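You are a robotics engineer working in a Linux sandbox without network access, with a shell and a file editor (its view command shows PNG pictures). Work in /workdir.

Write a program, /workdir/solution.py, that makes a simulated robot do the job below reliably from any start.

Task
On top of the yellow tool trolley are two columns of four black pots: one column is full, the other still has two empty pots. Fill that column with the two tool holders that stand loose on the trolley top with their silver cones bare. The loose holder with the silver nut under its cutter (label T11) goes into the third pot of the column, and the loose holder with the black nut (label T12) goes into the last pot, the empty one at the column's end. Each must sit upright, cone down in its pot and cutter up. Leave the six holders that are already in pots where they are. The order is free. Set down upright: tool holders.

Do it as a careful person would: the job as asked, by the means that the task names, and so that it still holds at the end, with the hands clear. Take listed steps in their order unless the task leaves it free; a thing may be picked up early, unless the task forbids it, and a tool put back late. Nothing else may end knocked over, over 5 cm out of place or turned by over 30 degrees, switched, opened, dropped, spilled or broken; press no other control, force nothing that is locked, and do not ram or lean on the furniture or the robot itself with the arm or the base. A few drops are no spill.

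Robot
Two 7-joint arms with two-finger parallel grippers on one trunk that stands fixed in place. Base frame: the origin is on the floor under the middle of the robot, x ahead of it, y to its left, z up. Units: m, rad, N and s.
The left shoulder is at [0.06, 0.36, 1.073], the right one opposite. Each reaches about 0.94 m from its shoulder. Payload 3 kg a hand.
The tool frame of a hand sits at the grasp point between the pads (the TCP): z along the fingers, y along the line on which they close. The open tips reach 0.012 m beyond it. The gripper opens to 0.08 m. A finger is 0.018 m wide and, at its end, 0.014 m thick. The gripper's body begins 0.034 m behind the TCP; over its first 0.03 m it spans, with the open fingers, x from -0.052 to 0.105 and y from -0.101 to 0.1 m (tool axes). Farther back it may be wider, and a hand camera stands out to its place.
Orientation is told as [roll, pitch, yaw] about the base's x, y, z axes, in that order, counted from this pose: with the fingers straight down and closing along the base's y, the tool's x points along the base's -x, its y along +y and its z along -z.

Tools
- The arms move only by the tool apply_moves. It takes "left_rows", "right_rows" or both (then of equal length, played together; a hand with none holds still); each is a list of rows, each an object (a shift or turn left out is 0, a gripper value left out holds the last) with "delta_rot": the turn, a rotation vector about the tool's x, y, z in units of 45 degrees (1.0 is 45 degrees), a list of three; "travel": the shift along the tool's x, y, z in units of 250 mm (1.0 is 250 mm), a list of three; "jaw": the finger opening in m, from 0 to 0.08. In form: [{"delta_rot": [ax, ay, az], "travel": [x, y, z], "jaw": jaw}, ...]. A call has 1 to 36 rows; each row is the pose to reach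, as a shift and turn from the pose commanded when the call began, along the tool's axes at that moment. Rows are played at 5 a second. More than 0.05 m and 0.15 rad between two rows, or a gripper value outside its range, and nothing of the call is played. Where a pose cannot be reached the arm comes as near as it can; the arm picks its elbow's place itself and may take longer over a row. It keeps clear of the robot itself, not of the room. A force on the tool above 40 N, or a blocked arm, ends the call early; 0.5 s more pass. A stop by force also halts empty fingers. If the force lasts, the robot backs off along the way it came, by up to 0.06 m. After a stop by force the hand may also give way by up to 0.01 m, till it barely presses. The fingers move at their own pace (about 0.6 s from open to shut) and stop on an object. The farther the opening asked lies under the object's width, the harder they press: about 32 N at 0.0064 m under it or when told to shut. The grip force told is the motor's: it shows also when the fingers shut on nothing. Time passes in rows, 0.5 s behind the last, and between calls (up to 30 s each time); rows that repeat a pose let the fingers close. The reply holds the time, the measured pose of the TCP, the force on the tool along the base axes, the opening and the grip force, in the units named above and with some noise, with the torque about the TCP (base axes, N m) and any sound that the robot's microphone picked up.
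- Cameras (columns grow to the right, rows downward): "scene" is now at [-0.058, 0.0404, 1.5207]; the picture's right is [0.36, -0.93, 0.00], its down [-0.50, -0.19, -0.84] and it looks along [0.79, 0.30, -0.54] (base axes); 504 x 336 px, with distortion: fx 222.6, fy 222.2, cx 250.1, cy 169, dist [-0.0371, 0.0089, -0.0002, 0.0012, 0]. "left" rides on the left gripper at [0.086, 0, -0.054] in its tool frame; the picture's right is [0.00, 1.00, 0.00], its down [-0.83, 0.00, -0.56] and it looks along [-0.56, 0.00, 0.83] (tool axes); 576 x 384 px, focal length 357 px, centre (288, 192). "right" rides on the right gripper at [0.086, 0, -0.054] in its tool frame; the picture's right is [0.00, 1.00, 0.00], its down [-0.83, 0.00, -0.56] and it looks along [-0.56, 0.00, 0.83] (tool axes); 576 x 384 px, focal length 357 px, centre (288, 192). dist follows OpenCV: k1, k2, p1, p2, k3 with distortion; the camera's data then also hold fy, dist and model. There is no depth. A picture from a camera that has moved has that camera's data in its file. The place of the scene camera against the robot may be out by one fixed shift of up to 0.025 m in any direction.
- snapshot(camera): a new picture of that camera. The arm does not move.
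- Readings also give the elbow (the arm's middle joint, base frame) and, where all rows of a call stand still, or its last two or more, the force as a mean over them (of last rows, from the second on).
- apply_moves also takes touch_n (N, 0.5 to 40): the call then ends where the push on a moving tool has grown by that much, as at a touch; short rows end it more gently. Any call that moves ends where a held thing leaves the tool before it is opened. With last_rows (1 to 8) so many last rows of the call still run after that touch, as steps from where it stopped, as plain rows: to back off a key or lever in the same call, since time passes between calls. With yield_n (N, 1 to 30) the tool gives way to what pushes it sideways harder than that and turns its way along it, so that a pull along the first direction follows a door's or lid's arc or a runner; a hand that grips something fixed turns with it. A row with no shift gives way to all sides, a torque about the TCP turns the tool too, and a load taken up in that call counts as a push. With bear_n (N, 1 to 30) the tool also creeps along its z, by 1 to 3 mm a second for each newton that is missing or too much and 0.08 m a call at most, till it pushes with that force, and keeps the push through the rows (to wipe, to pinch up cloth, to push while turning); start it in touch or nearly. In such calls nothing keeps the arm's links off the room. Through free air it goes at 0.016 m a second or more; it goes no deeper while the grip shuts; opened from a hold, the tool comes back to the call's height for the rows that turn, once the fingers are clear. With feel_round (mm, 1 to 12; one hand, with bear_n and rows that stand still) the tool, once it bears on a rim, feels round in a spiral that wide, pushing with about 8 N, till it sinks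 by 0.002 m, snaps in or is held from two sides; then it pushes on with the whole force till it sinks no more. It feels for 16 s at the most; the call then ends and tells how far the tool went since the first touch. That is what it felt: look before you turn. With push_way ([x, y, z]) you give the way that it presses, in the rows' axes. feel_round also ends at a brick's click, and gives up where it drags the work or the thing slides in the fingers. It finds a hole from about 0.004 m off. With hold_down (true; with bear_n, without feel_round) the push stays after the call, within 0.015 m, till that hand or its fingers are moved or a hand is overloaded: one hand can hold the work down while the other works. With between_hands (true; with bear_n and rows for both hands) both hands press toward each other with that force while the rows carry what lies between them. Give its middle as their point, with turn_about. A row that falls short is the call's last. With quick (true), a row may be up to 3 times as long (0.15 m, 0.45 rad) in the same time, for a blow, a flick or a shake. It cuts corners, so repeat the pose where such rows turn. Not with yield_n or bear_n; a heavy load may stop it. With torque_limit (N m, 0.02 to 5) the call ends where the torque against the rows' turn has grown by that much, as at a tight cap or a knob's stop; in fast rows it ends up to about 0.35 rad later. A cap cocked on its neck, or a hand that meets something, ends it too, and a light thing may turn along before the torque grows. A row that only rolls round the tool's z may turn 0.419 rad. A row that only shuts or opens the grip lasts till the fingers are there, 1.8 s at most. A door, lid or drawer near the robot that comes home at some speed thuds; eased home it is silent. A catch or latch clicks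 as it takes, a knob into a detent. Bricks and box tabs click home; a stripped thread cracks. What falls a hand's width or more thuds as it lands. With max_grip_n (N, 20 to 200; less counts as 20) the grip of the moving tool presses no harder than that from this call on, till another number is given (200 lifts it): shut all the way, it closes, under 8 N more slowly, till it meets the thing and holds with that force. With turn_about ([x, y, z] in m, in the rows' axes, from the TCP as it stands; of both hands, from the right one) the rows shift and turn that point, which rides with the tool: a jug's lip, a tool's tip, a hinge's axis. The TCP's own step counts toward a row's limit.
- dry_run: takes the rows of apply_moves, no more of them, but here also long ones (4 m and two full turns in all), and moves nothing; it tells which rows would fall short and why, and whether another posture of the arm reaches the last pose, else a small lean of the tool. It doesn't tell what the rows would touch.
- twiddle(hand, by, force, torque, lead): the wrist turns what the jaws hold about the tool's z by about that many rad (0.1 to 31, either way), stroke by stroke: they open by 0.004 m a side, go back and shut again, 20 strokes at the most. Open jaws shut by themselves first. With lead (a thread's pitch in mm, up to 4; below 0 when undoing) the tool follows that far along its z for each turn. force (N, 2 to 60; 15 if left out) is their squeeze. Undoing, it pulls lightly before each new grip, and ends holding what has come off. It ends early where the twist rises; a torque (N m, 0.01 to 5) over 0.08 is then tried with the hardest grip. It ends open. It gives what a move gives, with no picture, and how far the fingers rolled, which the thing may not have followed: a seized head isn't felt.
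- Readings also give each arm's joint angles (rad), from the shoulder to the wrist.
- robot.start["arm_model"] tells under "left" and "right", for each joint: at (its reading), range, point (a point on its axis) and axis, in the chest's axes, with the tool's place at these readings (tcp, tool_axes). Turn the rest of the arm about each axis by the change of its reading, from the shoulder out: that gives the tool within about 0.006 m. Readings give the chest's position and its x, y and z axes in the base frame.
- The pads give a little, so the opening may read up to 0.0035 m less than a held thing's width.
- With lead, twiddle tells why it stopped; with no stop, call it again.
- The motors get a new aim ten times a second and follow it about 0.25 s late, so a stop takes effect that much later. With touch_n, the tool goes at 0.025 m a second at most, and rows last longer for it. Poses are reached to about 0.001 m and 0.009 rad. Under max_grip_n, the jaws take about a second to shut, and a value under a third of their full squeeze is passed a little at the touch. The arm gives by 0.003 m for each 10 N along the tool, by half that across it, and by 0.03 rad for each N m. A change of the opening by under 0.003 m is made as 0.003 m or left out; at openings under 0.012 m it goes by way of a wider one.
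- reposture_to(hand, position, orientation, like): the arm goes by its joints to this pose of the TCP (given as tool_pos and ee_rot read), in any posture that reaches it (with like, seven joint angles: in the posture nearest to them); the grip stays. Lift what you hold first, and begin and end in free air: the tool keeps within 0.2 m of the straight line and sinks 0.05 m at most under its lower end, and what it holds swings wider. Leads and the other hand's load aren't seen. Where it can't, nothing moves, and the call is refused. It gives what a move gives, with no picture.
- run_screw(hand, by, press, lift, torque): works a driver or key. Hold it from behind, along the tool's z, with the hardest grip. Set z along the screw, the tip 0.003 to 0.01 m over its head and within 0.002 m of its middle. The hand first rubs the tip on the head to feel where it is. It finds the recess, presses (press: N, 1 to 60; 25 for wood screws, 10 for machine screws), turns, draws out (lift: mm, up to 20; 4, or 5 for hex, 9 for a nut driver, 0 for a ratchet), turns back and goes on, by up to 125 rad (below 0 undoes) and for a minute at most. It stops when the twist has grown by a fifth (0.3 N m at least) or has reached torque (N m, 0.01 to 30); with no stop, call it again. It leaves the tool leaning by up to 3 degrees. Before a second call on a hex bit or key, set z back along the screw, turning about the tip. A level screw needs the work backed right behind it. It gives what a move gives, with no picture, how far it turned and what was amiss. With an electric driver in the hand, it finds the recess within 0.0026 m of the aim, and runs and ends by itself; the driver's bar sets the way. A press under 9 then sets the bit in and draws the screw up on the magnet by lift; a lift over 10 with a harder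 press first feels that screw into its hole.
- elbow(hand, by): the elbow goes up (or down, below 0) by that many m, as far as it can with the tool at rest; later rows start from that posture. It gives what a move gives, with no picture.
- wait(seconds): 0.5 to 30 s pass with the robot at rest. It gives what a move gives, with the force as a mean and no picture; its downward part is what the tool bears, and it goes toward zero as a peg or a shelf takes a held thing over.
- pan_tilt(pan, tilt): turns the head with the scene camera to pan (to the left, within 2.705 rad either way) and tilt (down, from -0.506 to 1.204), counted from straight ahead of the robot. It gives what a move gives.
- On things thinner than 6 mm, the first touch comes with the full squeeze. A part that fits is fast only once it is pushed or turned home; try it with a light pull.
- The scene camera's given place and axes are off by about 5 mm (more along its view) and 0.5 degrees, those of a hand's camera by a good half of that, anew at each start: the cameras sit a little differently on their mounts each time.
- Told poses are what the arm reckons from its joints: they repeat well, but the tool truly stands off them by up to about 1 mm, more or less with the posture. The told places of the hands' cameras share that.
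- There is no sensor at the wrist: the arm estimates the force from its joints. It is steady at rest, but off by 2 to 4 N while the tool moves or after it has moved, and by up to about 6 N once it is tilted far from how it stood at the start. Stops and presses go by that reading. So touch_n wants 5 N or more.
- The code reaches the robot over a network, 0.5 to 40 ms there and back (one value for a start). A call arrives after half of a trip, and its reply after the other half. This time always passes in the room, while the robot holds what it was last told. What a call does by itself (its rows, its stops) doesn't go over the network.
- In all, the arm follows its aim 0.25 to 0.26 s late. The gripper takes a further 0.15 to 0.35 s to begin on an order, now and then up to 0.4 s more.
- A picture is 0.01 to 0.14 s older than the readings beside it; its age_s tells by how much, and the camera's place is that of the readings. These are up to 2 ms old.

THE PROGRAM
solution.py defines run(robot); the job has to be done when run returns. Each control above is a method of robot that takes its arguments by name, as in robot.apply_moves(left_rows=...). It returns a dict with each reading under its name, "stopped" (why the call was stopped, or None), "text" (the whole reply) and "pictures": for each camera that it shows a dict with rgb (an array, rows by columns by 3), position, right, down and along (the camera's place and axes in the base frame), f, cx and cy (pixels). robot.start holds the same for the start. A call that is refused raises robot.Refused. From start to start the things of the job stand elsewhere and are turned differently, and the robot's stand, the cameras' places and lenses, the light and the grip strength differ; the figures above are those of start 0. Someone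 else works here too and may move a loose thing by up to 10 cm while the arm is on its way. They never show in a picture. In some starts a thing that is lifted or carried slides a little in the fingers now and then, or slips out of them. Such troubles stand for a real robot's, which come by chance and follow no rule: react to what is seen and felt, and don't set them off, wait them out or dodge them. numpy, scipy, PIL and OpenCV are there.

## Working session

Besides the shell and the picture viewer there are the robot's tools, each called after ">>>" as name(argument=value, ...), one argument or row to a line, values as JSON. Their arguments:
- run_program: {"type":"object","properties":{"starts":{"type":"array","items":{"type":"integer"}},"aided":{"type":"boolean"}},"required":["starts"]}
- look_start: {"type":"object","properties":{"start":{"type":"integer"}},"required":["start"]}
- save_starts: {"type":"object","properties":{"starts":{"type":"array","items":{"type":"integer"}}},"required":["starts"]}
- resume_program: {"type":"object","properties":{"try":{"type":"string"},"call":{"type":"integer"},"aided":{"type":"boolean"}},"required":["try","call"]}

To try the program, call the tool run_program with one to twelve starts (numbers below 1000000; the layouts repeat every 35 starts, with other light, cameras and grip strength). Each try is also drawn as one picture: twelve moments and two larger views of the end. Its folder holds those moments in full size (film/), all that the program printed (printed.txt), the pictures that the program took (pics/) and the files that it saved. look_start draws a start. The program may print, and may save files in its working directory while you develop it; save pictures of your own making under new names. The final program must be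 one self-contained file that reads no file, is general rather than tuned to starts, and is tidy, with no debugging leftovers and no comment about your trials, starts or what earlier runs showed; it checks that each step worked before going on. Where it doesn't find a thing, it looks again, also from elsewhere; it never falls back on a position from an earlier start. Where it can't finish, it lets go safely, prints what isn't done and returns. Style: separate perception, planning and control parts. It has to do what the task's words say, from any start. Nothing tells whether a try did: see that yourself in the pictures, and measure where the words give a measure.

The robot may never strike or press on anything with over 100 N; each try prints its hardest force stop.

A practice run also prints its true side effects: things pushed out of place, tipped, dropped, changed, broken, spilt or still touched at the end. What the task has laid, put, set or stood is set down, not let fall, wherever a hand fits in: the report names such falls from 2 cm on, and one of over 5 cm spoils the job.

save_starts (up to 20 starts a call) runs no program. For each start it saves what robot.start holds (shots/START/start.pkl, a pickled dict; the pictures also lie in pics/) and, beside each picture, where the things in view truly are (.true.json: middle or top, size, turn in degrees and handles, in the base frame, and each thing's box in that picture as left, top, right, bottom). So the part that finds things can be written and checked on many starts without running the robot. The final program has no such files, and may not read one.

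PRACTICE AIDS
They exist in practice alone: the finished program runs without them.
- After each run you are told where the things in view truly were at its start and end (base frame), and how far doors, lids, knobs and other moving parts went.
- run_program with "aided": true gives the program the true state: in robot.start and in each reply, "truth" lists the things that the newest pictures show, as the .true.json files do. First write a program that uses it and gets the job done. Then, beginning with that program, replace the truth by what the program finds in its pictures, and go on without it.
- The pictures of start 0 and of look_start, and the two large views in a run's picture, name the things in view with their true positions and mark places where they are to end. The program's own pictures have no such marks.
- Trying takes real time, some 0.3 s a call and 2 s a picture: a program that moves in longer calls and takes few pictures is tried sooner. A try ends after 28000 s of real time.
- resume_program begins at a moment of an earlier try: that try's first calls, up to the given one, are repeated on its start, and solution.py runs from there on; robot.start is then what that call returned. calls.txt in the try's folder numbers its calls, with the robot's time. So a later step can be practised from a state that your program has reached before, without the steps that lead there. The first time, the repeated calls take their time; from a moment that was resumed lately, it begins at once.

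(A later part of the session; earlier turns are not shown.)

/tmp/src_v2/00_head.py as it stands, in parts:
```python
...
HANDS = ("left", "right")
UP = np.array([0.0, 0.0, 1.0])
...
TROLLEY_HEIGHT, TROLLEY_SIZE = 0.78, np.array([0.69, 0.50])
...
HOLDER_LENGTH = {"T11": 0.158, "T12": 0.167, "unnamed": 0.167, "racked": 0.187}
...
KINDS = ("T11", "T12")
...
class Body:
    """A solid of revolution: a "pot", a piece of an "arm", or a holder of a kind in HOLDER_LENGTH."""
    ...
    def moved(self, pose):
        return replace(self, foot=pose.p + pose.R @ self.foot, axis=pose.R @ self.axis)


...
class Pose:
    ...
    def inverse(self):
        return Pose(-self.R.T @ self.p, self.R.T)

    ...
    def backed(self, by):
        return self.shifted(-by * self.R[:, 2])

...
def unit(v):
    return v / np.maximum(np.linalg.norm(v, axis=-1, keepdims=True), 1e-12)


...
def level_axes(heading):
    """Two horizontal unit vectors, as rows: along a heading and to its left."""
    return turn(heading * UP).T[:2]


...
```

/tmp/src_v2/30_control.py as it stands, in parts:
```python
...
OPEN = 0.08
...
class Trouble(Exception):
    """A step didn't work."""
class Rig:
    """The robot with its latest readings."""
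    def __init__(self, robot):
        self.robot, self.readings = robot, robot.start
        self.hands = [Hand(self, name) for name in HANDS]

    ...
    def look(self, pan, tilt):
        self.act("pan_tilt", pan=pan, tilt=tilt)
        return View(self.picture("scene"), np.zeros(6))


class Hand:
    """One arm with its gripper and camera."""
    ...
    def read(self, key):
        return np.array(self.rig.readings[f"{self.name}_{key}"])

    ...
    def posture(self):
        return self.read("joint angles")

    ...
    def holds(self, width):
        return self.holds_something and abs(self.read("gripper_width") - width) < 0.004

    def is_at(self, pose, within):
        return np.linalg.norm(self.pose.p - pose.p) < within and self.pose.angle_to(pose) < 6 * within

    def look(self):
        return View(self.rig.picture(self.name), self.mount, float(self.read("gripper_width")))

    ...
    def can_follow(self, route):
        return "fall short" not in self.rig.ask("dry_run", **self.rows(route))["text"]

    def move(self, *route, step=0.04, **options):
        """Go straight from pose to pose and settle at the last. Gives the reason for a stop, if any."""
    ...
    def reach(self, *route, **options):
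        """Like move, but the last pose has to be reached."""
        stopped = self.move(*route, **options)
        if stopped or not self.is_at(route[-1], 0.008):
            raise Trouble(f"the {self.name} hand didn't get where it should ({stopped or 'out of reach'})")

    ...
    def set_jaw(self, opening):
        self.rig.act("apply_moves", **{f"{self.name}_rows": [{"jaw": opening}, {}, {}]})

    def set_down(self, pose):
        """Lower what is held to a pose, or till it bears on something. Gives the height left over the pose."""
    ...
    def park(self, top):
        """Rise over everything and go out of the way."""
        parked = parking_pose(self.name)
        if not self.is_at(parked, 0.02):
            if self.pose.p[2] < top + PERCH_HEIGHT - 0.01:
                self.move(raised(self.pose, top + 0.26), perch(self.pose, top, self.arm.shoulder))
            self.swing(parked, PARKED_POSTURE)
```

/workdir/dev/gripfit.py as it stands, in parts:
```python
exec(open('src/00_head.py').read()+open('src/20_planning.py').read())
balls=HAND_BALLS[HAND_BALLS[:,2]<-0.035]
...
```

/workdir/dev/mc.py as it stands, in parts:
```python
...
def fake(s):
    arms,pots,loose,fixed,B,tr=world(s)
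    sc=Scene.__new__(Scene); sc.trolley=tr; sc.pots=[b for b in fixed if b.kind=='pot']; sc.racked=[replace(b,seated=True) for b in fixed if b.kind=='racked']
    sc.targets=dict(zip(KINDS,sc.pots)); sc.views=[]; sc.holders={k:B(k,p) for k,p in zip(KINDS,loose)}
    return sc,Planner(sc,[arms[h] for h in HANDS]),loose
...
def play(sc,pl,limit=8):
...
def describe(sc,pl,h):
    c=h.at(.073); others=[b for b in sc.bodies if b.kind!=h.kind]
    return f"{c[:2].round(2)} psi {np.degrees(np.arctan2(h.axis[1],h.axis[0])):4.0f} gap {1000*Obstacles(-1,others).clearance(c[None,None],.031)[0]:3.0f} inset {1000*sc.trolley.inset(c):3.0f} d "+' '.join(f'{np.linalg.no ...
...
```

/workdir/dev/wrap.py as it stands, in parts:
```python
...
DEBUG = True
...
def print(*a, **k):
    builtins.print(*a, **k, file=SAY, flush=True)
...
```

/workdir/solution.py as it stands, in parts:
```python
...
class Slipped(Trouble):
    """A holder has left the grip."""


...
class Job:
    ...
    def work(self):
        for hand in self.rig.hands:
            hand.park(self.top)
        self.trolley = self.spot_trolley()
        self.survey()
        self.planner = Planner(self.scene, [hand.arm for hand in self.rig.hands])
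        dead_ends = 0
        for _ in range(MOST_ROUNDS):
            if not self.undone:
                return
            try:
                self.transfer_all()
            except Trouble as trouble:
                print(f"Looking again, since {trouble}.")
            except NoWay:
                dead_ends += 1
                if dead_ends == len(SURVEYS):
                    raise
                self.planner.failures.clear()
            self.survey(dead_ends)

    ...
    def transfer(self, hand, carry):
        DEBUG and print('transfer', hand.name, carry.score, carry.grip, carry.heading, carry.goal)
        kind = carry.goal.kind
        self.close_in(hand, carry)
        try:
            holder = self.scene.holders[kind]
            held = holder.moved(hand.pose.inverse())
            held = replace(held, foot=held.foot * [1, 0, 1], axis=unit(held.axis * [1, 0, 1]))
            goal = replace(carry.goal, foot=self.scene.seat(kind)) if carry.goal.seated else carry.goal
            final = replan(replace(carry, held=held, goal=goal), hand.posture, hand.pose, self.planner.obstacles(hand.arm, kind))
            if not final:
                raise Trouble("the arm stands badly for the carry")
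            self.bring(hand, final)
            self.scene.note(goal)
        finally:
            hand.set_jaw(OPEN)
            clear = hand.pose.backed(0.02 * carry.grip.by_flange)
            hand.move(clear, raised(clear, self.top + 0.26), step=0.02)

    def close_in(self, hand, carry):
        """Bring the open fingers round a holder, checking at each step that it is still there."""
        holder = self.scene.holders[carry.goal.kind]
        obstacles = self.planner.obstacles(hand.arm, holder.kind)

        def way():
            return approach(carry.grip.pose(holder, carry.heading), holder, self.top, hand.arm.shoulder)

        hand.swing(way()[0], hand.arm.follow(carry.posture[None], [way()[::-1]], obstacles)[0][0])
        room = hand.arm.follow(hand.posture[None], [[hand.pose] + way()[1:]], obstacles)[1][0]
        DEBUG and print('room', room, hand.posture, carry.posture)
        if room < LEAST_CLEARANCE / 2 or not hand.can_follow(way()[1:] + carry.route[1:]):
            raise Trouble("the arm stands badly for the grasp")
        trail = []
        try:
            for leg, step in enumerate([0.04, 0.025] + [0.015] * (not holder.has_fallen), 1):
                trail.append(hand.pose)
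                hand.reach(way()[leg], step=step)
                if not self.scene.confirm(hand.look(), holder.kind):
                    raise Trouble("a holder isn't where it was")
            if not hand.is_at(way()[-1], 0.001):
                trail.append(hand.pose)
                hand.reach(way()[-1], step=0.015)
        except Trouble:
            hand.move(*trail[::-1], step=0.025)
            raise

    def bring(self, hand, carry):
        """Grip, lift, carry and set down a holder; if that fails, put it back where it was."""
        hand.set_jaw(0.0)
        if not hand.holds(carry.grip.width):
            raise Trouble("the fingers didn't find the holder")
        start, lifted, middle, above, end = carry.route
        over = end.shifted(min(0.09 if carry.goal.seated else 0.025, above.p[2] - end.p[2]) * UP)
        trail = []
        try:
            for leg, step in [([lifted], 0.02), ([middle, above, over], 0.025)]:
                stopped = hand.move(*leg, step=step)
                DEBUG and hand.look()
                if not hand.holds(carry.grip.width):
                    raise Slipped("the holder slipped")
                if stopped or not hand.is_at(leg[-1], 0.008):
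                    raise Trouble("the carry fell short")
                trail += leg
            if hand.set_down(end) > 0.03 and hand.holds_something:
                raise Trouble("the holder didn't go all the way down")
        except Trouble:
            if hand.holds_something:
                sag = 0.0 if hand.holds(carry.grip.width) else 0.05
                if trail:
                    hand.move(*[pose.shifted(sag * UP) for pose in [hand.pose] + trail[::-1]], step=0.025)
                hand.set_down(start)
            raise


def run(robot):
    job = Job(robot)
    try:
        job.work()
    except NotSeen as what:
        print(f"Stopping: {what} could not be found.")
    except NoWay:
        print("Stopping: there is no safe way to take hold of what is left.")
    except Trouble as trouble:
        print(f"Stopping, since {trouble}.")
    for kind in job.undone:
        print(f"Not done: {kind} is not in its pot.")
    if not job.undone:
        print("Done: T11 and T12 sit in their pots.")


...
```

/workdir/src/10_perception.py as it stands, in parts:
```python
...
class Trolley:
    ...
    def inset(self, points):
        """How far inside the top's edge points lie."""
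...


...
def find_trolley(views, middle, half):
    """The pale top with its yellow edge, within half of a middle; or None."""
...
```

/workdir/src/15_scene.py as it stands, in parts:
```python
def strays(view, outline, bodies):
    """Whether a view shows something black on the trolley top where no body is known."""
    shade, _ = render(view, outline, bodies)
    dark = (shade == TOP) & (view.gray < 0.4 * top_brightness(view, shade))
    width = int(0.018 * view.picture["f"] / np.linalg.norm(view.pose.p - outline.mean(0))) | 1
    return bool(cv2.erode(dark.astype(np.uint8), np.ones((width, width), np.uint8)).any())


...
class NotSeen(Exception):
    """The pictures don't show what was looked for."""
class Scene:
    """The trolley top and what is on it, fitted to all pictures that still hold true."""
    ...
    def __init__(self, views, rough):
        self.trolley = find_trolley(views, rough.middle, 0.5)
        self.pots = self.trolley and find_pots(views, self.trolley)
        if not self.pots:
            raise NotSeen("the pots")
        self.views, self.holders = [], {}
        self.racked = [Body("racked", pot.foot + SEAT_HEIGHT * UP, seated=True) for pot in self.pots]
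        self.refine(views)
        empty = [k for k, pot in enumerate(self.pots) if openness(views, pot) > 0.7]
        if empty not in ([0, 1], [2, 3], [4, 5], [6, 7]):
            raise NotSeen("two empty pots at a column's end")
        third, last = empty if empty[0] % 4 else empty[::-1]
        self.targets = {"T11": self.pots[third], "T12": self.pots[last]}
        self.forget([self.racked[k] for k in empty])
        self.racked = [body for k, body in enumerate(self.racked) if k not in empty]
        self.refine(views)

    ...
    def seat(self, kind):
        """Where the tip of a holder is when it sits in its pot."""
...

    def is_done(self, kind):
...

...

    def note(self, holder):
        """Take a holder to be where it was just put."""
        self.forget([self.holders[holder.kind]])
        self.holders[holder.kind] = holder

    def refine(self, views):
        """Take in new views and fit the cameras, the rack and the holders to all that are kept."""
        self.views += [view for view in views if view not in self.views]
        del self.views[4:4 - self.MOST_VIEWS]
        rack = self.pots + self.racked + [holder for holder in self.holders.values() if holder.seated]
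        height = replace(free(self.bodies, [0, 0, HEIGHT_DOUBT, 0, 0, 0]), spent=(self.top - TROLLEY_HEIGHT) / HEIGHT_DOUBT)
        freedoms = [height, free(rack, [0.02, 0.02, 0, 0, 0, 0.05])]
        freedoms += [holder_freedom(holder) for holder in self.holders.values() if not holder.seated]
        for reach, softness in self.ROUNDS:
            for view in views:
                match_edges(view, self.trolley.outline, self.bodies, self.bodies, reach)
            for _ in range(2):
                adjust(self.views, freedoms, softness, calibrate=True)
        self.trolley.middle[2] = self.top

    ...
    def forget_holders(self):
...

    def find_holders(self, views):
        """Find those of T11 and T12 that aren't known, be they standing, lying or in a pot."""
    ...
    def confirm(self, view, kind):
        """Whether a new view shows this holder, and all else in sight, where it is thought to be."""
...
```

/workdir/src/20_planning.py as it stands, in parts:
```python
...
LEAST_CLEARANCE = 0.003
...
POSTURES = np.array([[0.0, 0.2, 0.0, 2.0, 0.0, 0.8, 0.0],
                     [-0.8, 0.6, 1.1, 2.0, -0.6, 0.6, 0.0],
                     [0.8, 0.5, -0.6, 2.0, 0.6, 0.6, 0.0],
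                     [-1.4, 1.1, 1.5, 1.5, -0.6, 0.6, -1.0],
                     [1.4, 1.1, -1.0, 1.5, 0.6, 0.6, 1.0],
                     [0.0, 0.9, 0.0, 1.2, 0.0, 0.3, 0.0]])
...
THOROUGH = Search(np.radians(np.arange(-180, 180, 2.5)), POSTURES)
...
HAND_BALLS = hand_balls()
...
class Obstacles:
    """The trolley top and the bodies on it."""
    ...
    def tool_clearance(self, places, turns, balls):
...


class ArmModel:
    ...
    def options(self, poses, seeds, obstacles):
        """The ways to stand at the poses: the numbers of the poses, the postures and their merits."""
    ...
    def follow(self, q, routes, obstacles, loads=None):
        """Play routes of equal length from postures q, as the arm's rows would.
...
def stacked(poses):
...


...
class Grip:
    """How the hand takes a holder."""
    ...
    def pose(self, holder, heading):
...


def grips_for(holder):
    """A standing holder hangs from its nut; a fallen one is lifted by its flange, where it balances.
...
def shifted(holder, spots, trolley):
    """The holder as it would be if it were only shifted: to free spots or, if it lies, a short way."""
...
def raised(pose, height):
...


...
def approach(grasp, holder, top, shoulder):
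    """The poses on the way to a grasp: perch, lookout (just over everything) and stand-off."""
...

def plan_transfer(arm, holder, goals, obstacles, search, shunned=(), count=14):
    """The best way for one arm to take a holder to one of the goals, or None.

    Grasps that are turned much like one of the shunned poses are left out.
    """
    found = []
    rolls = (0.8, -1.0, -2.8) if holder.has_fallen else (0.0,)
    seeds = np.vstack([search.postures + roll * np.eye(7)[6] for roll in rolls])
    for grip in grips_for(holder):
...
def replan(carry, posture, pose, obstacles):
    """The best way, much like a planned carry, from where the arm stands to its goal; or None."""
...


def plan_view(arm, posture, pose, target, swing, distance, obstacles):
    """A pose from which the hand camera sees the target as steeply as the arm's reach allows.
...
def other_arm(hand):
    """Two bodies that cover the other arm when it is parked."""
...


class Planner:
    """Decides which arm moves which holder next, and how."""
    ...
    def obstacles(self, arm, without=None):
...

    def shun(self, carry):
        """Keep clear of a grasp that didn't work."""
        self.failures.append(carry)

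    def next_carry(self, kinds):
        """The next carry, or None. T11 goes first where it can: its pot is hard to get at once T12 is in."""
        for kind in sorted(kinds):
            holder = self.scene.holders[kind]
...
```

```bash
cd /workdir
cat > dev/mc4.py <<'EOF'
import sys; sys.path.insert(0,'dev')
from mc import *
def moved_case(s,seed,kind):
    sc,pl,loose=fake(s); rng=np.random.default_rng([seed,s]); h=sc.holders[kind]
    if kind=='T12' and seed%2: sc.holders['T11']=Body('T11',sc.seat('T11'),seated=True)
    others=[b for b in sc.bodies if b is not h]
    while True:
        p=h.foot+rng.uniform(.05,.1)*level_axes(rng.uniform(0,6.28))[0]
        if sc.trolley.inset(p)>.03 and min(np.linalg.norm((b.foot-p)[:2]) for b in others)>.075: break
    h.foot=p; return sc,pl
if __name__=='__main__':
    seed=int(sys.argv[1]); kind=sys.argv[2]
    for s in map(int,sys.argv[3:]):
        sc,pl=moved_case(s,seed,kind); t0=time.process_time(); d=describe(sc,pl,sc.holders[kind]); ok,steps=play(sc,pl)
        print(f'{s:2d}',d,'OK  ' if ok else 'FAIL',' '.join(steps),f'{time.process_time()-t0:.0f}s',flush=True)
EOF
export OMP_NUM_THREADS=1; timeout 560 python3 dev/mc4.py 0 T11 $(seq 0 24) > /tmp/a.txt 2>&1 & (timeout 300 python3 dev/mc4.py 1 T11 $(seq 0 24); timeout 250 python3 dev/mc4.py 0 T12 $(seq 0 24)) > /tmp/b.txt 2>&1; wait; cat /tmp/a.txt /tmp/b.txt | sed 's/psi    0 //' | awk '/FAIL/ || /stand/ || /\([-0-7],/ || /\(-/' ; wc -l /tmp/a.txt /tmp/b.txt
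```

```text
 0 [0.95 0.24] gap  65 inset 118 d 0.90 1.07 OK   11l:seat35(3,0.09) 12r:seat50(19,0.10) 5s
 4 [0.96 0.27] gap  37 inset 159 d 0.91 1.10 FAIL 12r:seat50(19,0.10) 36s
 9 [0.99 0.15] gap 1821 inset  78 d 0.95 1.06 FAIL 12r:seat50(19,0.10) 38s
11 [0.87 0.37] gap  33 inset 162 d 0.81 1.09 OK   11l:seat50(3,0.10) 12r:seat50(19,0.10) 6s
16 [1.02 0.13] gap 1821 inset  79 d 0.98 1.07 FAIL 12r:seat50(19,0.10) 33s
22 [ 0.97 -0.11] gap  73 inset 111 d 1.02 0.94 FAIL 12r:seat50(18,0.10) 36s
 4 [0.99 0.12] gap 1821 inset  33 d 0.96 1.05 FAIL 12r:seat50(19,0.10) 41s
 9 [0.97 0.15] gap 1821 inset  90 d 0.93 1.04 FAIL 12r:seat50(19,0.10) 37s
 9 [0.74 0.03] gap  19 inset 172 d 0.75 0.78 OK   11l:seat43(7,0.10) 12r:seat50(19,0.10) 5s
16 [ 0.64 -0.01] gap  81 inset  87 d 0.69 0.68 OK   11l:seat50(-2,0.10) 12r:seat50(18,0.10) 4s
  25 /tmp/a.txt
  50 /tmp/b.txt
  75 total
```

```bash
cd /workdir && cat > dev/mc5.py <<'EOF'
import sys; sys.path.insert(0,'dev')
from mc4 import *
np.set_printoptions(precision=3,suppress=True,linewidth=200)
for s,seed in [(4,0),(9,0),(16,0),(22,0),(4,1),(9,1)]:
    sc,pl=moved_case(s,seed,'T11'); h=sc.holders['T11']; print(s,describe(sc,pl,h))
    arm=min(pl.arms,key=lambda a:np.linalg.norm(a.shoulder-h.foot))
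    ob=pl.obstacles(arm,'T11'); out=[]
    for grip in grips_for(h)[:4]+[Grip(75,.118),Grip(57,.118,flipped=True),Grip(65,.118,flipped=True),Grip(75,.118,flipped=True),Grip(85,.118,flipped=True)]:
        seeds=np.vstack([POSTURES+r*np.eye(7)[6] for r in ((-2.8,1.8) if grip.flipped else (0,))])
        gs=[grip.pose(h,a) for a in THOROUGH.headings]
        room=ob.tool_clearance(*stacked(gs),HAND_BALLS)
        p0,_,_=arm.options(gs,seeds,Obstacles(ob.top,[]))
        picks,q,m=arm.options(gs,seeds,ob); n2=n3=0
        if len(picks):
            _,room2,_=arm.follow(q,[approach(gs[k],h,ob.top,arm.shoulder)[::-1] for k in picks],ob); n2=(room2>LEAST_CLEARANCE).sum()
            _,room2,_=arm.follow(q,[[gs[k],gs[k].shifted(.04*UP)] for k in picks],ob); n3=(room2>LEAST_CLEARANCE).sum()
        out.append(f"{grip.tilt}{'f'*grip.flipped}:{(room>LEAST_CLEARANCE).sum()}/{len(p0)}/{len(picks)}/{n2},{n3}")
    print('  ',arm.hand,' '.join(out))
EOF
export OMP_NUM_THREADS=1; python3 dev/mc5.py
```

```text
4 [0.96 0.27] psi    0 gap  37 inset 159 d 0.91 1.10
   left 50:50/179/0/0,0 57:50/201/0/0,0 65:52/209/0/0,0 43:50/144/0/0,0 75:50/190/0/0,0 57f:50/240/0/0,0 65f:52/265/0/0,0 75f:50/225/0/0,0 85f:50/84/0/0,0
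9 [0.99 0.15] psi    0 gap 1821 inset  78 d 0.95 1.06
   left 50:144/0/0/0,0 57:133/0/0/0,0 65:131/0/0/0,0 43:144/0/0/0,0 75:109/0/0/0,0 57f:133/0/0/0,0 65f:131/0/0/0,0 75f:109/0/0/0,0 85f:106/0/0/0,0
16 [1.02 0.13] psi    0 gap 1821 inset  79 d 0.98 1.07
   left 50:144/0/0/0,0 57:133/0/0/0,0 65:130/0/0/0,0 43:144/0/0/0,0 75:111/0/0/0,0 57f:133/0/0/0,0 65f:130/0/0/0,0 75f:111/0/0/0,0 85f:107/0/0/0,0
22 [ 0.97 -0.11] psi    0 gap  73 inset 111 d 1.02 0.94
   right 50:107/0/0/0,0 57:101/0/0/0,0 65:94/0/0/0,0 43:129/0/0/0,0 75:91/0/0/0,0 57f:101/0/0/0,0 65f:94/0/0/0,0 75f:91/0/0/0,0 85f:89/0/0/0,0
4 [0.99 0.12] psi    0 gap 1821 inset  33 d 0.96 1.05
   left 50:144/0/0/0,0 57:144/0/0/0,0 65:144/0/0/0,0 43:144/0/0/0,0 75:144/0/0/0,0 57f:144/0/0/0,0 65f:144/0/0/0,0 75f:144/0/0/0,0 85f:137/0/0/0,0
9 [0.97 0.15] psi    0 gap 1821 inset  90 d 0.93 1.04
   left 50:135/0/0/0,0 57:126/0/0/0,0 65:113/0/0/0,0 43:144/0/0/0,0 75:102/0/0/0,0 57f:126/0/0/0,0 65f:113/0/0/0,0 75f:102/0/0/0,0 85f:102/0/0/0,0
```

```bash
cd /workdir && cat > src/40_job.py <<'EOF'


# ======================================================================================
# The job
# ======================================================================================

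MOST_ROUNDS = 30
# Where the hands look from: (swing of the view, distance, offset of its target along the top).
SURVEYS = [[(-0.6, 0.5, 0.0), (0.6, 0.5, 0.0)],
           [(-0.5, 0.5, -0.2), (0.5, 0.5, -0.2)],
           [(-0.5, 0.5, 0.2), (0.5, 0.5, 0.2)],
           [(-1.0, 0.58, -0.05), (0.0, 0.58, -0.05), (1.0, 0.58, -0.05)]]


class Slipped(Trouble):
    """A holder has left the grip."""


class Job:
    """Look, move one holder, and look again, till both holders are seen in their pots."""

    def __init__(self, robot):
        self.rig = Rig(robot)
        self.trolley = self.scene = self.planner = None
        self.undone = list(KINDS)

    @property
    def top(self):
        return self.scene.top if self.scene else TROLLEY_HEIGHT

    def work(self):
        for hand in self.rig.hands.values():
            hand.park(self.top)
        self.trolley = self.spot_trolley()
        self.survey()
        self.planner = Planner(self.scene, [hand.arm for hand in self.rig.hands.values()])
        dead_ends = 0
        for _ in range(MOST_ROUNDS):
            if not self.undone:
                return
            carry = self.planner.next_carry(set(self.undone) & set(self.scene.holders))
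            if carry:
                self.attempt(carry)
                self.survey()
                continue
            dead_ends += 1
            if dead_ends == len(SURVEYS):
                raise Trouble("there is no safe way to take hold of what is left")
            self.planner.forgive()
            self.survey(first=dead_ends)

    def spot_trolley(self):
        for pan, tilt in [(0.0, 0.75), (0.4, 0.65), (-0.4, 0.65), (0.0, 0.5)]:
            trolley = find_trolley([self.rig.look(pan, tilt)], np.array([0.8, 0.0, TROLLEY_HEIGHT]), 0.9)
            if trolley:
                return trolley
        raise NotSeen("the trolley")

    def take_views(self, stations):
        trolley = self.scene.trolley if self.scene else self.trolley
        views = []
        for hand in self.rig.hands.values():
            obstacles = Obstacles(self.top + HOLDER_LENGTH["racked"], other_arm(hand.name))
            for swing, distance, offset in stations:
                target = trolley.middle + 0.05 * UP + offset * level_axes(trolley.heading)[0]
                pose = plan_view(hand.arm, hand.posture, hand.pose, target, swing, distance, obstacles)
                if pose and not hand.move(pose):
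                    views.append(hand.look())
            hand.park(self.top)
        return views

    def survey(self, first=0):
        """Find the pots and both holders afresh, looking from other places if need be."""
        if self.scene:
            self.scene.forget_holders()
        for stations in SURVEYS[first:] + SURVEYS[:first]:
            views = self.take_views(stations)
            try:
                self.scene = self.scene or Scene(views, self.trolley)
            except NotSeen:
                continue
            self.scene.find_holders(views)
            self.undone = [kind for kind in KINDS if not self.scene.is_done(kind)]
            DEBUG and print('survey', len(views), self.scene.holders, [self.scene.seat(k) for k in KINDS])
            if len(self.scene.holders) == len(KINDS):
                return
        if not self.scene:
            raise NotSeen("the pots")

    def attempt(self, carry):
        """Try a carry, and leave the hand open and parked whatever comes of it."""
        DEBUG and print('transfer', carry.arm.hand, carry.score, carry.grip, carry.heading, carry.goal)
        hand = self.rig.hands[carry.arm.hand]
        try:
            self.close_in(hand, carry)
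            try:
                self.bring(hand, self.refit(hand, carry))
            finally:
                self.let_go(hand, carry.grip)
        except Trouble as trouble:
            print(f"Looking again, since {trouble}.")
            if not isinstance(trouble, Slipped):
                self.planner.shun(carry)
        hand.park(self.top)

    def close_in(self, hand, carry):
        """Bring the open fingers round a holder, checking at each step that it is still there."""
        holder = self.scene.holders[carry.goal.kind]
        obstacles = self.planner.obstacles(hand.arm, holder.kind)

        def way():
            return approach(carry.grip.pose(holder, carry.heading), holder, self.top, hand.arm.shoulder)

        hand.swing(way()[0], hand.arm.follow(carry.posture[None], [way()[::-1]], obstacles)[0][0])
        room = hand.arm.follow(hand.posture[None], [[hand.pose] + way()[1:]], obstacles)[1][0]
        DEBUG and print('room', room, hand.posture, carry.posture)
        if room < LEAST_CLEARANCE / 2 or not hand.can_follow(way()[1:] + carry.route[1:]):
            raise Trouble("the arm stands badly for the grasp")
        looks = 2 if holder.has_fallen else 3           # the fingers hide a lying holder at the grasp
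        trail = []
        try:
            for leg, step in enumerate([0.04, 0.025, 0.015], 1):
                trail.append(hand.pose)
                hand.reach(way()[leg], step=step)
                if leg <= looks and not self.scene.confirm(hand.look(), holder.kind):
                    raise Trouble("a holder isn't where it was")
            if not hand.is_at(way()[-1], 0.001):
                hand.reach(way()[-1])
        except Trouble:
            hand.move(*trail[::-1], step=0.025)
            raise

    def refit(self, hand, carry):
        """The carry, planned again from where the hand stands and from the newest pictures."""
        kind = carry.goal.kind
        held = self.scene.holders[kind].moved(hand.pose.inverse())
        centred = replace(held, foot=held.foot * [1, 0, 1], axis=unit(held.axis * [1, 0, 1]))
        goal = replace(carry.goal, foot=self.scene.seat(kind)) if carry.goal.seated else carry.goal
        carry = replan(replace(carry, held=centred, goal=goal), hand.posture, hand.pose,
                       self.planner.obstacles(hand.arm, kind))
        if not carry:
            raise Trouble("the arm stands badly for the carry")
        return carry

    def bring(self, hand, carry):
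        """Grip, lift, carry and set down a holder; if that fails, put it back where it was."""
        hand.set_jaw(0.0)
        if not hand.holds(carry.grip.width):
            raise Trouble("the fingers didn't find the holder")
        start, lifted, middle, above, end = carry.route
        over = end.shifted(min(0.09 if carry.goal.seated else 0.025, above.p[2] - end.p[2]) * UP)
        trail = []
        try:
            for leg, step in [([lifted], 0.02), ([middle, above, over], 0.025)]:
                stopped = hand.move(*leg, step=step)
                if not hand.holds(carry.grip.width):
                    raise Slipped("the holder slipped")
                if stopped or not hand.is_at(leg[-1], 0.008):
                    raise Trouble("the carry fell short")
                trail += leg
            if hand.set_down(end) > 0.03 and hand.holds_something:
                raise Trouble("the holder didn't go all the way down")
        except Trouble:
            if hand.holds_something:
                sag = 0.0 if hand.holds(carry.grip.width) else 0.05
                if trail:
                    hand.move(*[pose.shifted(sag * UP) for pose in [hand.pose] + trail[::-1]], step=0.025)
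                hand.set_down(start)
            raise

    def let_go(self, hand, grip):
        hand.set_jaw(OPEN)
        clear = hand.pose.backed(0.02 * grip.by_flange)
        hand.move(clear, raised(clear, self.top + 0.26), step=0.02)


def run(robot):
    job = Job(robot)
    try:
        job.work()
    except NotSeen as what:
        print(f"Stopping, since {what} could not be found.")
    except Trouble as trouble:
        print(f"Stopping, since {trouble}.")
    for kind in job.undone:
        print(f"Not done: {kind} is not in its pot.")
    if not job.undone:
        print("Done: T11 and T12 sit in their pots.")
EOF
python3 - <<'EOF'
p='src/30_control.py'; s=open(p).read()
s=s.replace('self.hands = [Hand(self, name) for name in HANDS]','self.hands = {name: Hand(self, name) for name in HANDS}')
open(p,'w').write(s)
p='src/15_scene.py'; s=open(p).read()
a=s.index('    def note(self'); b=s.index('    def refine(')
s=s[:a]+s[b:]
open(p,'w').write(s)
p='src/20_planning.py'; s=open(p).read()
s=s.replace('''        self.failures.append(carry)
''','''        self.failures.append(carry)

    def forgive(self):
        self.failures.clear()
''')
open(p,'w').write(s)
EOF
dev/build.sh; awk 'length>120{print FILENAME": "FNR": "length}' src/*.py; sed -n '/^class Planner/,$p' src/20_planning.py; cat src/15_scene.py
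```

```text
1532 solution.py
src/10_perception.py: 428: 124
src/15_scene.py: 33: 122
src/15_scene.py: 35: 124
src/15_scene.py: 102: 124
src/20_planning.py: 233: 129
src/20_planning.py: 386: 134
src/20_planning.py: 387: 122
src/20_planning.py: 425: 124
src/20_planning.py: 449: 122
src/20_planning.py: 450: 121
src/20_planning.py: 467: 123
class Planner:
    """Decides which arm moves which holder next, and how."""

    def __init__(self, scene, arms):
        self.scene, self.arms = scene, arms
        self.failures = []

    def obstacles(self, arm, without=None):
        return Obstacles(self.scene.top, [body for body in self.scene.bodies if body.kind != without] + other_arm(arm.hand))

    def shun(self, carry):
        """Keep clear of a grasp that didn't work."""
        self.failures.append(carry)

    def forgive(self):
        self.failures.clear()

    def next_carry(self, kinds):
        """The next carry, or None. T11 goes first where it can: its pot is hard to get at once T12 is in."""
        for kind in sorted(kinds):
            holder = self.scene.holders[kind]
            for goals_for in (self.goals, self.detours, self.nearer_places):
                if carry := self.best(holder, goals_for):
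                    return carry
        return None

    def best(self, holder, goals_for, searches=(QUICK, THOROUGH)):
        goals = {arm: goals_for(holder, arm) for arm in self.arms}
        carries = []
        for search in searches:
            for arm in self.arms:
                shunned = [carry.route[0] for carry in self.failures
                           if carry.arm is arm and np.linalg.norm(carry.route[0].p - holder.at(carry.grip.height)) < 0.02]
                carries.append(plan_transfer(arm, holder, goals[arm], self.obstacles(arm, holder.kind), search, shunned))
            if max(map(score_of, carries)) > GOOD_SCORE:
                break
        return max(carries, key=score_of)

    def spots(self, holder, arm):
        return free_spots(self.scene.trolley, self.obstacles(arm, holder.kind).bodies, arm.shoulder)

    def goals(self, holder, arm):
        """A standing holder goes into its pot, if that is free; a fallen one is stood on a free spot."""
        if holder.has_fallen:
            return [Body(holder.kind, spot) for spot in self.spots(holder, arm)]
        in_the_way = set(self.scene.holders_at(self.scene.targets[holder.kind])) - {holder.kind}
        return [] if in_the_way else [Body(holder.kind, self.scene.seat(holder.kind), seated=True)]

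    def free_places(self, holder, arm):
        obstacles = self.obstacles(arm, holder.kind)
        return [goal for goal in shifted(holder, self.spots(holder, arm), self.scene.trolley) if not obstacles.touch(goal)]

    def detours(self, holder, arm):
        """Places to which a holder may be shifted, and from which it can go on to its goal."""
        return [goal for goal in self.free_places(holder, arm) if self.best(goal, self.goals, [QUICK])]

    def nearer_places(self, holder, arm):
        """Places to which a fallen holder may be shifted to bring it nearer to the robot."""
        return [goal for goal in self.free_places(holder, arm)
                if holder.has_fallen and np.linalg.norm(goal.foot[:2]) < np.linalg.norm(holder.foot[:2]) - 0.04]


def strays(view, outline, bodies):
    """Whether a view shows something black on the trolley top where no body is known."""
    shade, _ = render(view, outline, bodies)
    dark = (shade == TOP) & (view.gray < 0.4 * top_brightness(view, shade))
    width = int(0.018 * view.picture["f"] / np.linalg.norm(view.pose.p - outline.mean(0))) | 1
    return bool(cv2.erode(dark.astype(np.uint8), np.ones((width, width), np.uint8)).any())


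def lying_holder(heading, lean, place):
    """A holder that rests on its flange at a place, with its cutter toward a heading."""
    axis = np.sin(lean) * level_axes(heading)[0] + np.cos(lean) * UP
    rim = FLANGE_HIGH if axis[2] < 0 else FLANGE_LOW
    return Body("unnamed", place + FLANGE_RADIUS * np.sin(lean) * UP - rim * axis, axis)


def guess_holders(votes, pots):
    """Holders that would explain the votes: standing on the top, standing on a pot's rim, and lying."""
    standing = Body("unnamed", np.zeros(3))
    for score, place in votes.peaks(votes.of_body(standing, ["flange"]), 0.0, 4):
        DEBUG and print('stand', round(score, 2), end='')
        yield replace(standing, foot=place)
    perched = replace(standing, foot=POT_HEIGHT * UP)
    by_pot = np.min([np.linalg.norm(votes.plan - pot.foot, axis=-1) for pot in pots], 0) < POT_RADIUS + 0.004
    for score, place in votes.peaks(by_pot * votes.of_body(perched, ["flange"]), 0.0, 3):
        DEBUG and print('perched', round(score, 2), end='')
        yield replace(perched, foot=perched.foot + place)
    lying = []
    for heading in np.radians(np.arange(0, 360, 15)):
        shape = lying_holder(heading, np.mean(LYING_LEANS), np.zeros(3))
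        aside = 0.04 * unit(np.cross(shape.axis, UP))
        beside = np.array([shape.at(height) + side * aside for height in (0.05, 0.073, 0.095, 0.117) for side in (-1, 1)])
        flange = votes.of_body(shape, ["flange"])
        scores = flange + 0.5 * votes.of_body(shape, ["neck"]) - 0.7 * votes.of_body(shape, ["cone"]) - votes.summed(beside)
        lying += [(score, heading, place) for score, place in votes.peaks(np.minimum(scores, 8 * flange), -0.01, 2)]
    for score, heading, place in sorted(lying, key=lambda guess: -guess[0])[:10]:
        for lean in LYING_LEANS:
            DEBUG and print('lying', round(score, 2), end='')
            yield lying_holder(heading, lean, place)


def is_inside_pot(holder, pots):
    """Whether a holder that is thought to be loose would share its place with a pot."""
    spine = np.array([holder.at(height) for height in np.linspace(0.0, NUT_HIGH, 12)])
    return any(((np.linalg.norm((spine - pot.foot)[:, :2], axis=1) < POT_RADIUS)
                & (spine[:, 2] < pot.foot[2] + POT_HEIGHT - 0.02)).any() for pot in pots)


class NotSeen(Exception):
    """The pictures don't show what was looked for."""


class Scene:
    """The trolley top and what is on it, fitted to all pictures that still hold true."""
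    ROUNDS = [(0.009, 6.0), (0.005, 3.0), (0.003, 2.0)]     # search reach and softness of the fit
    MOST_VIEWS = 14

    def __init__(self, views, rough):
        self.trolley = find_trolley(views, rough.middle, 0.5)
        self.pots = self.trolley and find_pots(views, self.trolley)
        if not self.pots:
            raise NotSeen("the pots")
        self.views, self.holders = [], {}
        self.racked = [Body("racked", pot.foot + SEAT_HEIGHT * UP, seated=True) for pot in self.pots]
        self.refine(views)
        empty = [k for k, pot in enumerate(self.pots) if openness(views, pot) > 0.7]
        if empty not in ([0, 1], [2, 3], [4, 5], [6, 7]):
            raise NotSeen("two empty pots at a column's end")
        third, last = empty if empty[0] % 4 else empty[::-1]
        self.targets = {"T11": self.pots[third], "T12": self.pots[last]}
        self.forget([self.racked[k] for k in empty])
        self.racked = [body for k, body in enumerate(self.racked) if k not in empty]
        self.refine(views)

    @property
    def top(self):
        return self.pots[0].foot[2]

    @property
    def bodies(self):
        return self.pots + self.racked + list(self.holders.values())

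    def seat(self, kind):
        """Where the tip of a holder is when it sits in its pot."""
        return self.targets[kind].foot + SEAT_HEIGHT * UP

    def is_done(self, kind):
        holder = self.holders.get(kind)
        return holder is not None and holder.seated and np.linalg.norm(holder.foot - self.seat(kind)) < 0.01

    def forget(self, bodies):
        for view in self.views:
            for body in bodies:
                view.edges.pop(body, None)

    def refine(self, views):
        """Take in new views and fit the cameras, the rack and the holders to all that are kept."""
        self.views += [view for view in views if view not in self.views]
        del self.views[4:4 - self.MOST_VIEWS]
        rack = self.pots + self.racked + [holder for holder in self.holders.values() if holder.seated]
        height = replace(free(self.bodies, [0, 0, HEIGHT_DOUBT, 0, 0, 0]), spent=(self.top - TROLLEY_HEIGHT) / HEIGHT_DOUBT)
        freedoms = [height, free(rack, [0.02, 0.02, 0, 0, 0, 0.05])]
        freedoms += [holder_freedom(holder) for holder in self.holders.values() if not holder.seated]
        for reach, softness in self.ROUNDS:
            for view in views:
                match_edges(view, self.trolley.outline, self.bodies, self.bodies, reach)
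            for _ in range(2):
                adjust(self.views, freedoms, softness, calibrate=True)
        self.trolley.middle[2] = self.top

    def try_body(self, views, body, freedom, others):
        """Fit one body alone to views; gives the share of its edges that they show."""
        for reach, softness in self.ROUNDS:
            for view in views:
                match_edges(view, self.trolley.outline, others + [body], [body], reach)
            for _ in range(2):
                adjust(views, [freedom], softness, calibrate=False)
        share, expected = support(views, body)
        for view in views:
            view.edges.pop(body, None)
        return share if expected >= 20 else 0.0

    def forget_holders(self):
        self.forget(self.holders.values())
        self.holders = {}

    def find_holders(self, views):
        """Find those of T11 and T12 that aren't known, be they standing, lying or in a pot."""
        self.refine(views)
        found = [Body("unnamed", self.seat(kind), seated=True) for kind, pot in self.targets.items()
                 if not self.holders_at(pot) and self.is_filled(views, pot)]
        while len(found) + len(self.holders) < len(KINDS) and (holder := self.find_loose(views, self.bodies + found)):
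            found.append(holder)
        for holder in found:
            others = self.bodies + [other for other in found if other is not holder]
            brightness = nut_brightness(views, self.trolley, holder, others)
            DEBUG and print('nut', holder.foot.round(3), brightness)
            if np.isfinite(brightness):
                holder.kind = "T11" if brightness > 0.38 else "T12"
        found += self.holders.values()
        named = {holder.kind: holder for holder in found
                 if holder.kind in KINDS and [other.kind for other in found].count(holder.kind) == 1}
        self.forget([holder for holder in found if holder not in named.values()])
        self.holders = named
        self.refine(views)

    def holders_at(self, pot):
        """The kinds of the holders that are in or over a pot."""
        return [kind for kind, holder in self.holders.items()
                if np.linalg.norm((holder.at(FLANGE_LOW) - pot.foot)[:2]) < 1.5 * POT_RADIUS]

    def is_filled(self, views, pot):
        guesses = [Body(kind, pot.foot + SEAT_HEIGHT * UP, seated=True) for kind in KINDS]
        return openness(views, pot) < 0.7 and any(
            self.try_body(views, guess, free([guess], [0.001] * 3 + [0] * 3), self.bodies) > 0.6 for guess in guesses)

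    def find_loose(self, views, known):
        """The holder outside the pots that the views show best, or None."""
        best, outline = (0.3, None), self.trolley.outline
        shifts = floor_plan(np.zeros(3), 0.02, 0.002).reshape(-1, 3)
        for holder in guess_holders(Votes(views, self.trolley, known), list(self.targets.values())):
            holder.foot = holder.foot + shifts[np.argmax(contrasts(views, outline, holder, known, shifts))]
            if is_inside_pot(holder, self.pots):
                continue
            on_top = free([holder], [0.01, 0.01, 0, 0, 0, 0.2 * holder.has_fallen], holder.at(FLANGE_HIGH))
            share = self.try_body(views, holder, on_top, known)
            contrast = contrasts(views, outline, holder, known, np.zeros((1, 3)))[0]
            DEBUG and print('   ->', holder.foot.round(3), holder.axis.round(2), round(share, 2), round(contrast, 2))
            if share > 0.6 and contrast > best[0]:
                best = (contrast, holder)
                if share > 0.8 and not holder.has_fallen:
                    break
        return best[1]

    def confirm(self, view, kind):
        """Whether a new view shows this holder, and all else in sight, where it is thought to be."""
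        self.refine([view])
        shadowed = any(holder.has_fallen for holder in self.holders.values())
        agrees = shadowed or not strays(view, self.trolley.outline, self.bodies)
        DEBUG and print('confirm', agrees, [(h.kind, *np.round(support([view], h), 2)) for h in self.holders.values()])
        for holder in self.holders.values():
            share, expected = support([view], holder)
            if holder.kind == kind or expected > 40:
                agrees &= share > 0.5 and expected >= 10
        if not agrees:
            self.views.remove(view)
        return agrees


def holder_freedom(holder):
    """A standing holder may shift on the top; a fallen one may lie anyhow."""
    if not holder.has_fallen:
        return free([holder], [0.01, 0.01, 0, 0, 0, 0])
    return free([holder], [0.01, 0.01, 0.004, 0.1, 0.1, 0.2], holder.at(FLANGE_HIGH))
```

```bash
cd /workdir && cat runs/008_*/say.txt runs/011_*/say.txt runs/012_*/say.txt runs/007_*/say.txt | grep "^nut" | awk '{printf "%.2f\n",$NF}' | sort -n | uniq -c | awk '{printf "%s:%s ",$2,$1}'; echo; cat runs/011_*/say.txt runs/012_*/say.txt | grep -E "^stand" | sed -E 's/.*\] ([0-9.]+) ([-0-9.]+)$/\1 \2/' | awk '$1>0.5' | sort -n | head -8; cat runs/011_*/say.txt runs/008_*/say.txt | grep "^confirm" | grep -oE "\('T1[12]', [0-9.]+, [0-9.]+\)" | tr -d "()'," | awk '$3>=10' | sort -k2 -n | head -12
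```

```text
0.21:12 0.22:6 0.23:8 0.24:8 0.25:18 0.26:14 0.27:11 0.28:6 0.29:2 0.30:5 0.31:3 0.32:1 0.46:1 0.47:2 0.49:1 0.50:3 0.51:2 0.52:5 0.53:2 0.54:7 0.55:5 0.56:4 0.57:7 0.58:2 0.59:2 0.60:2 0.61:6 0.62:2 0.63:1 0.64:1 0.65:2 0.66:3 0.67:15 0.68:2 0.70:2 0.71:1 0.72:1 0.73:3 0.74:3 0.85:1 
0.94 0.61
0.96 0.71
0.97 0.62
0.97 0.62
0.97 0.63
0.97 0.65
0.97 0.65
0.97 0.69
T11 0.5 10.0
T11 0.58 81.0
T11 0.62 73.0
T11 0.69 26.0
T11 0.74 27.0
T11 0.79 14.0
T11 0.79 29.0
T11 0.79 61.0
T11 0.82 71.0
T11 0.85 34.0
T12 0.85 62.0
T11 0.88 34.0
```

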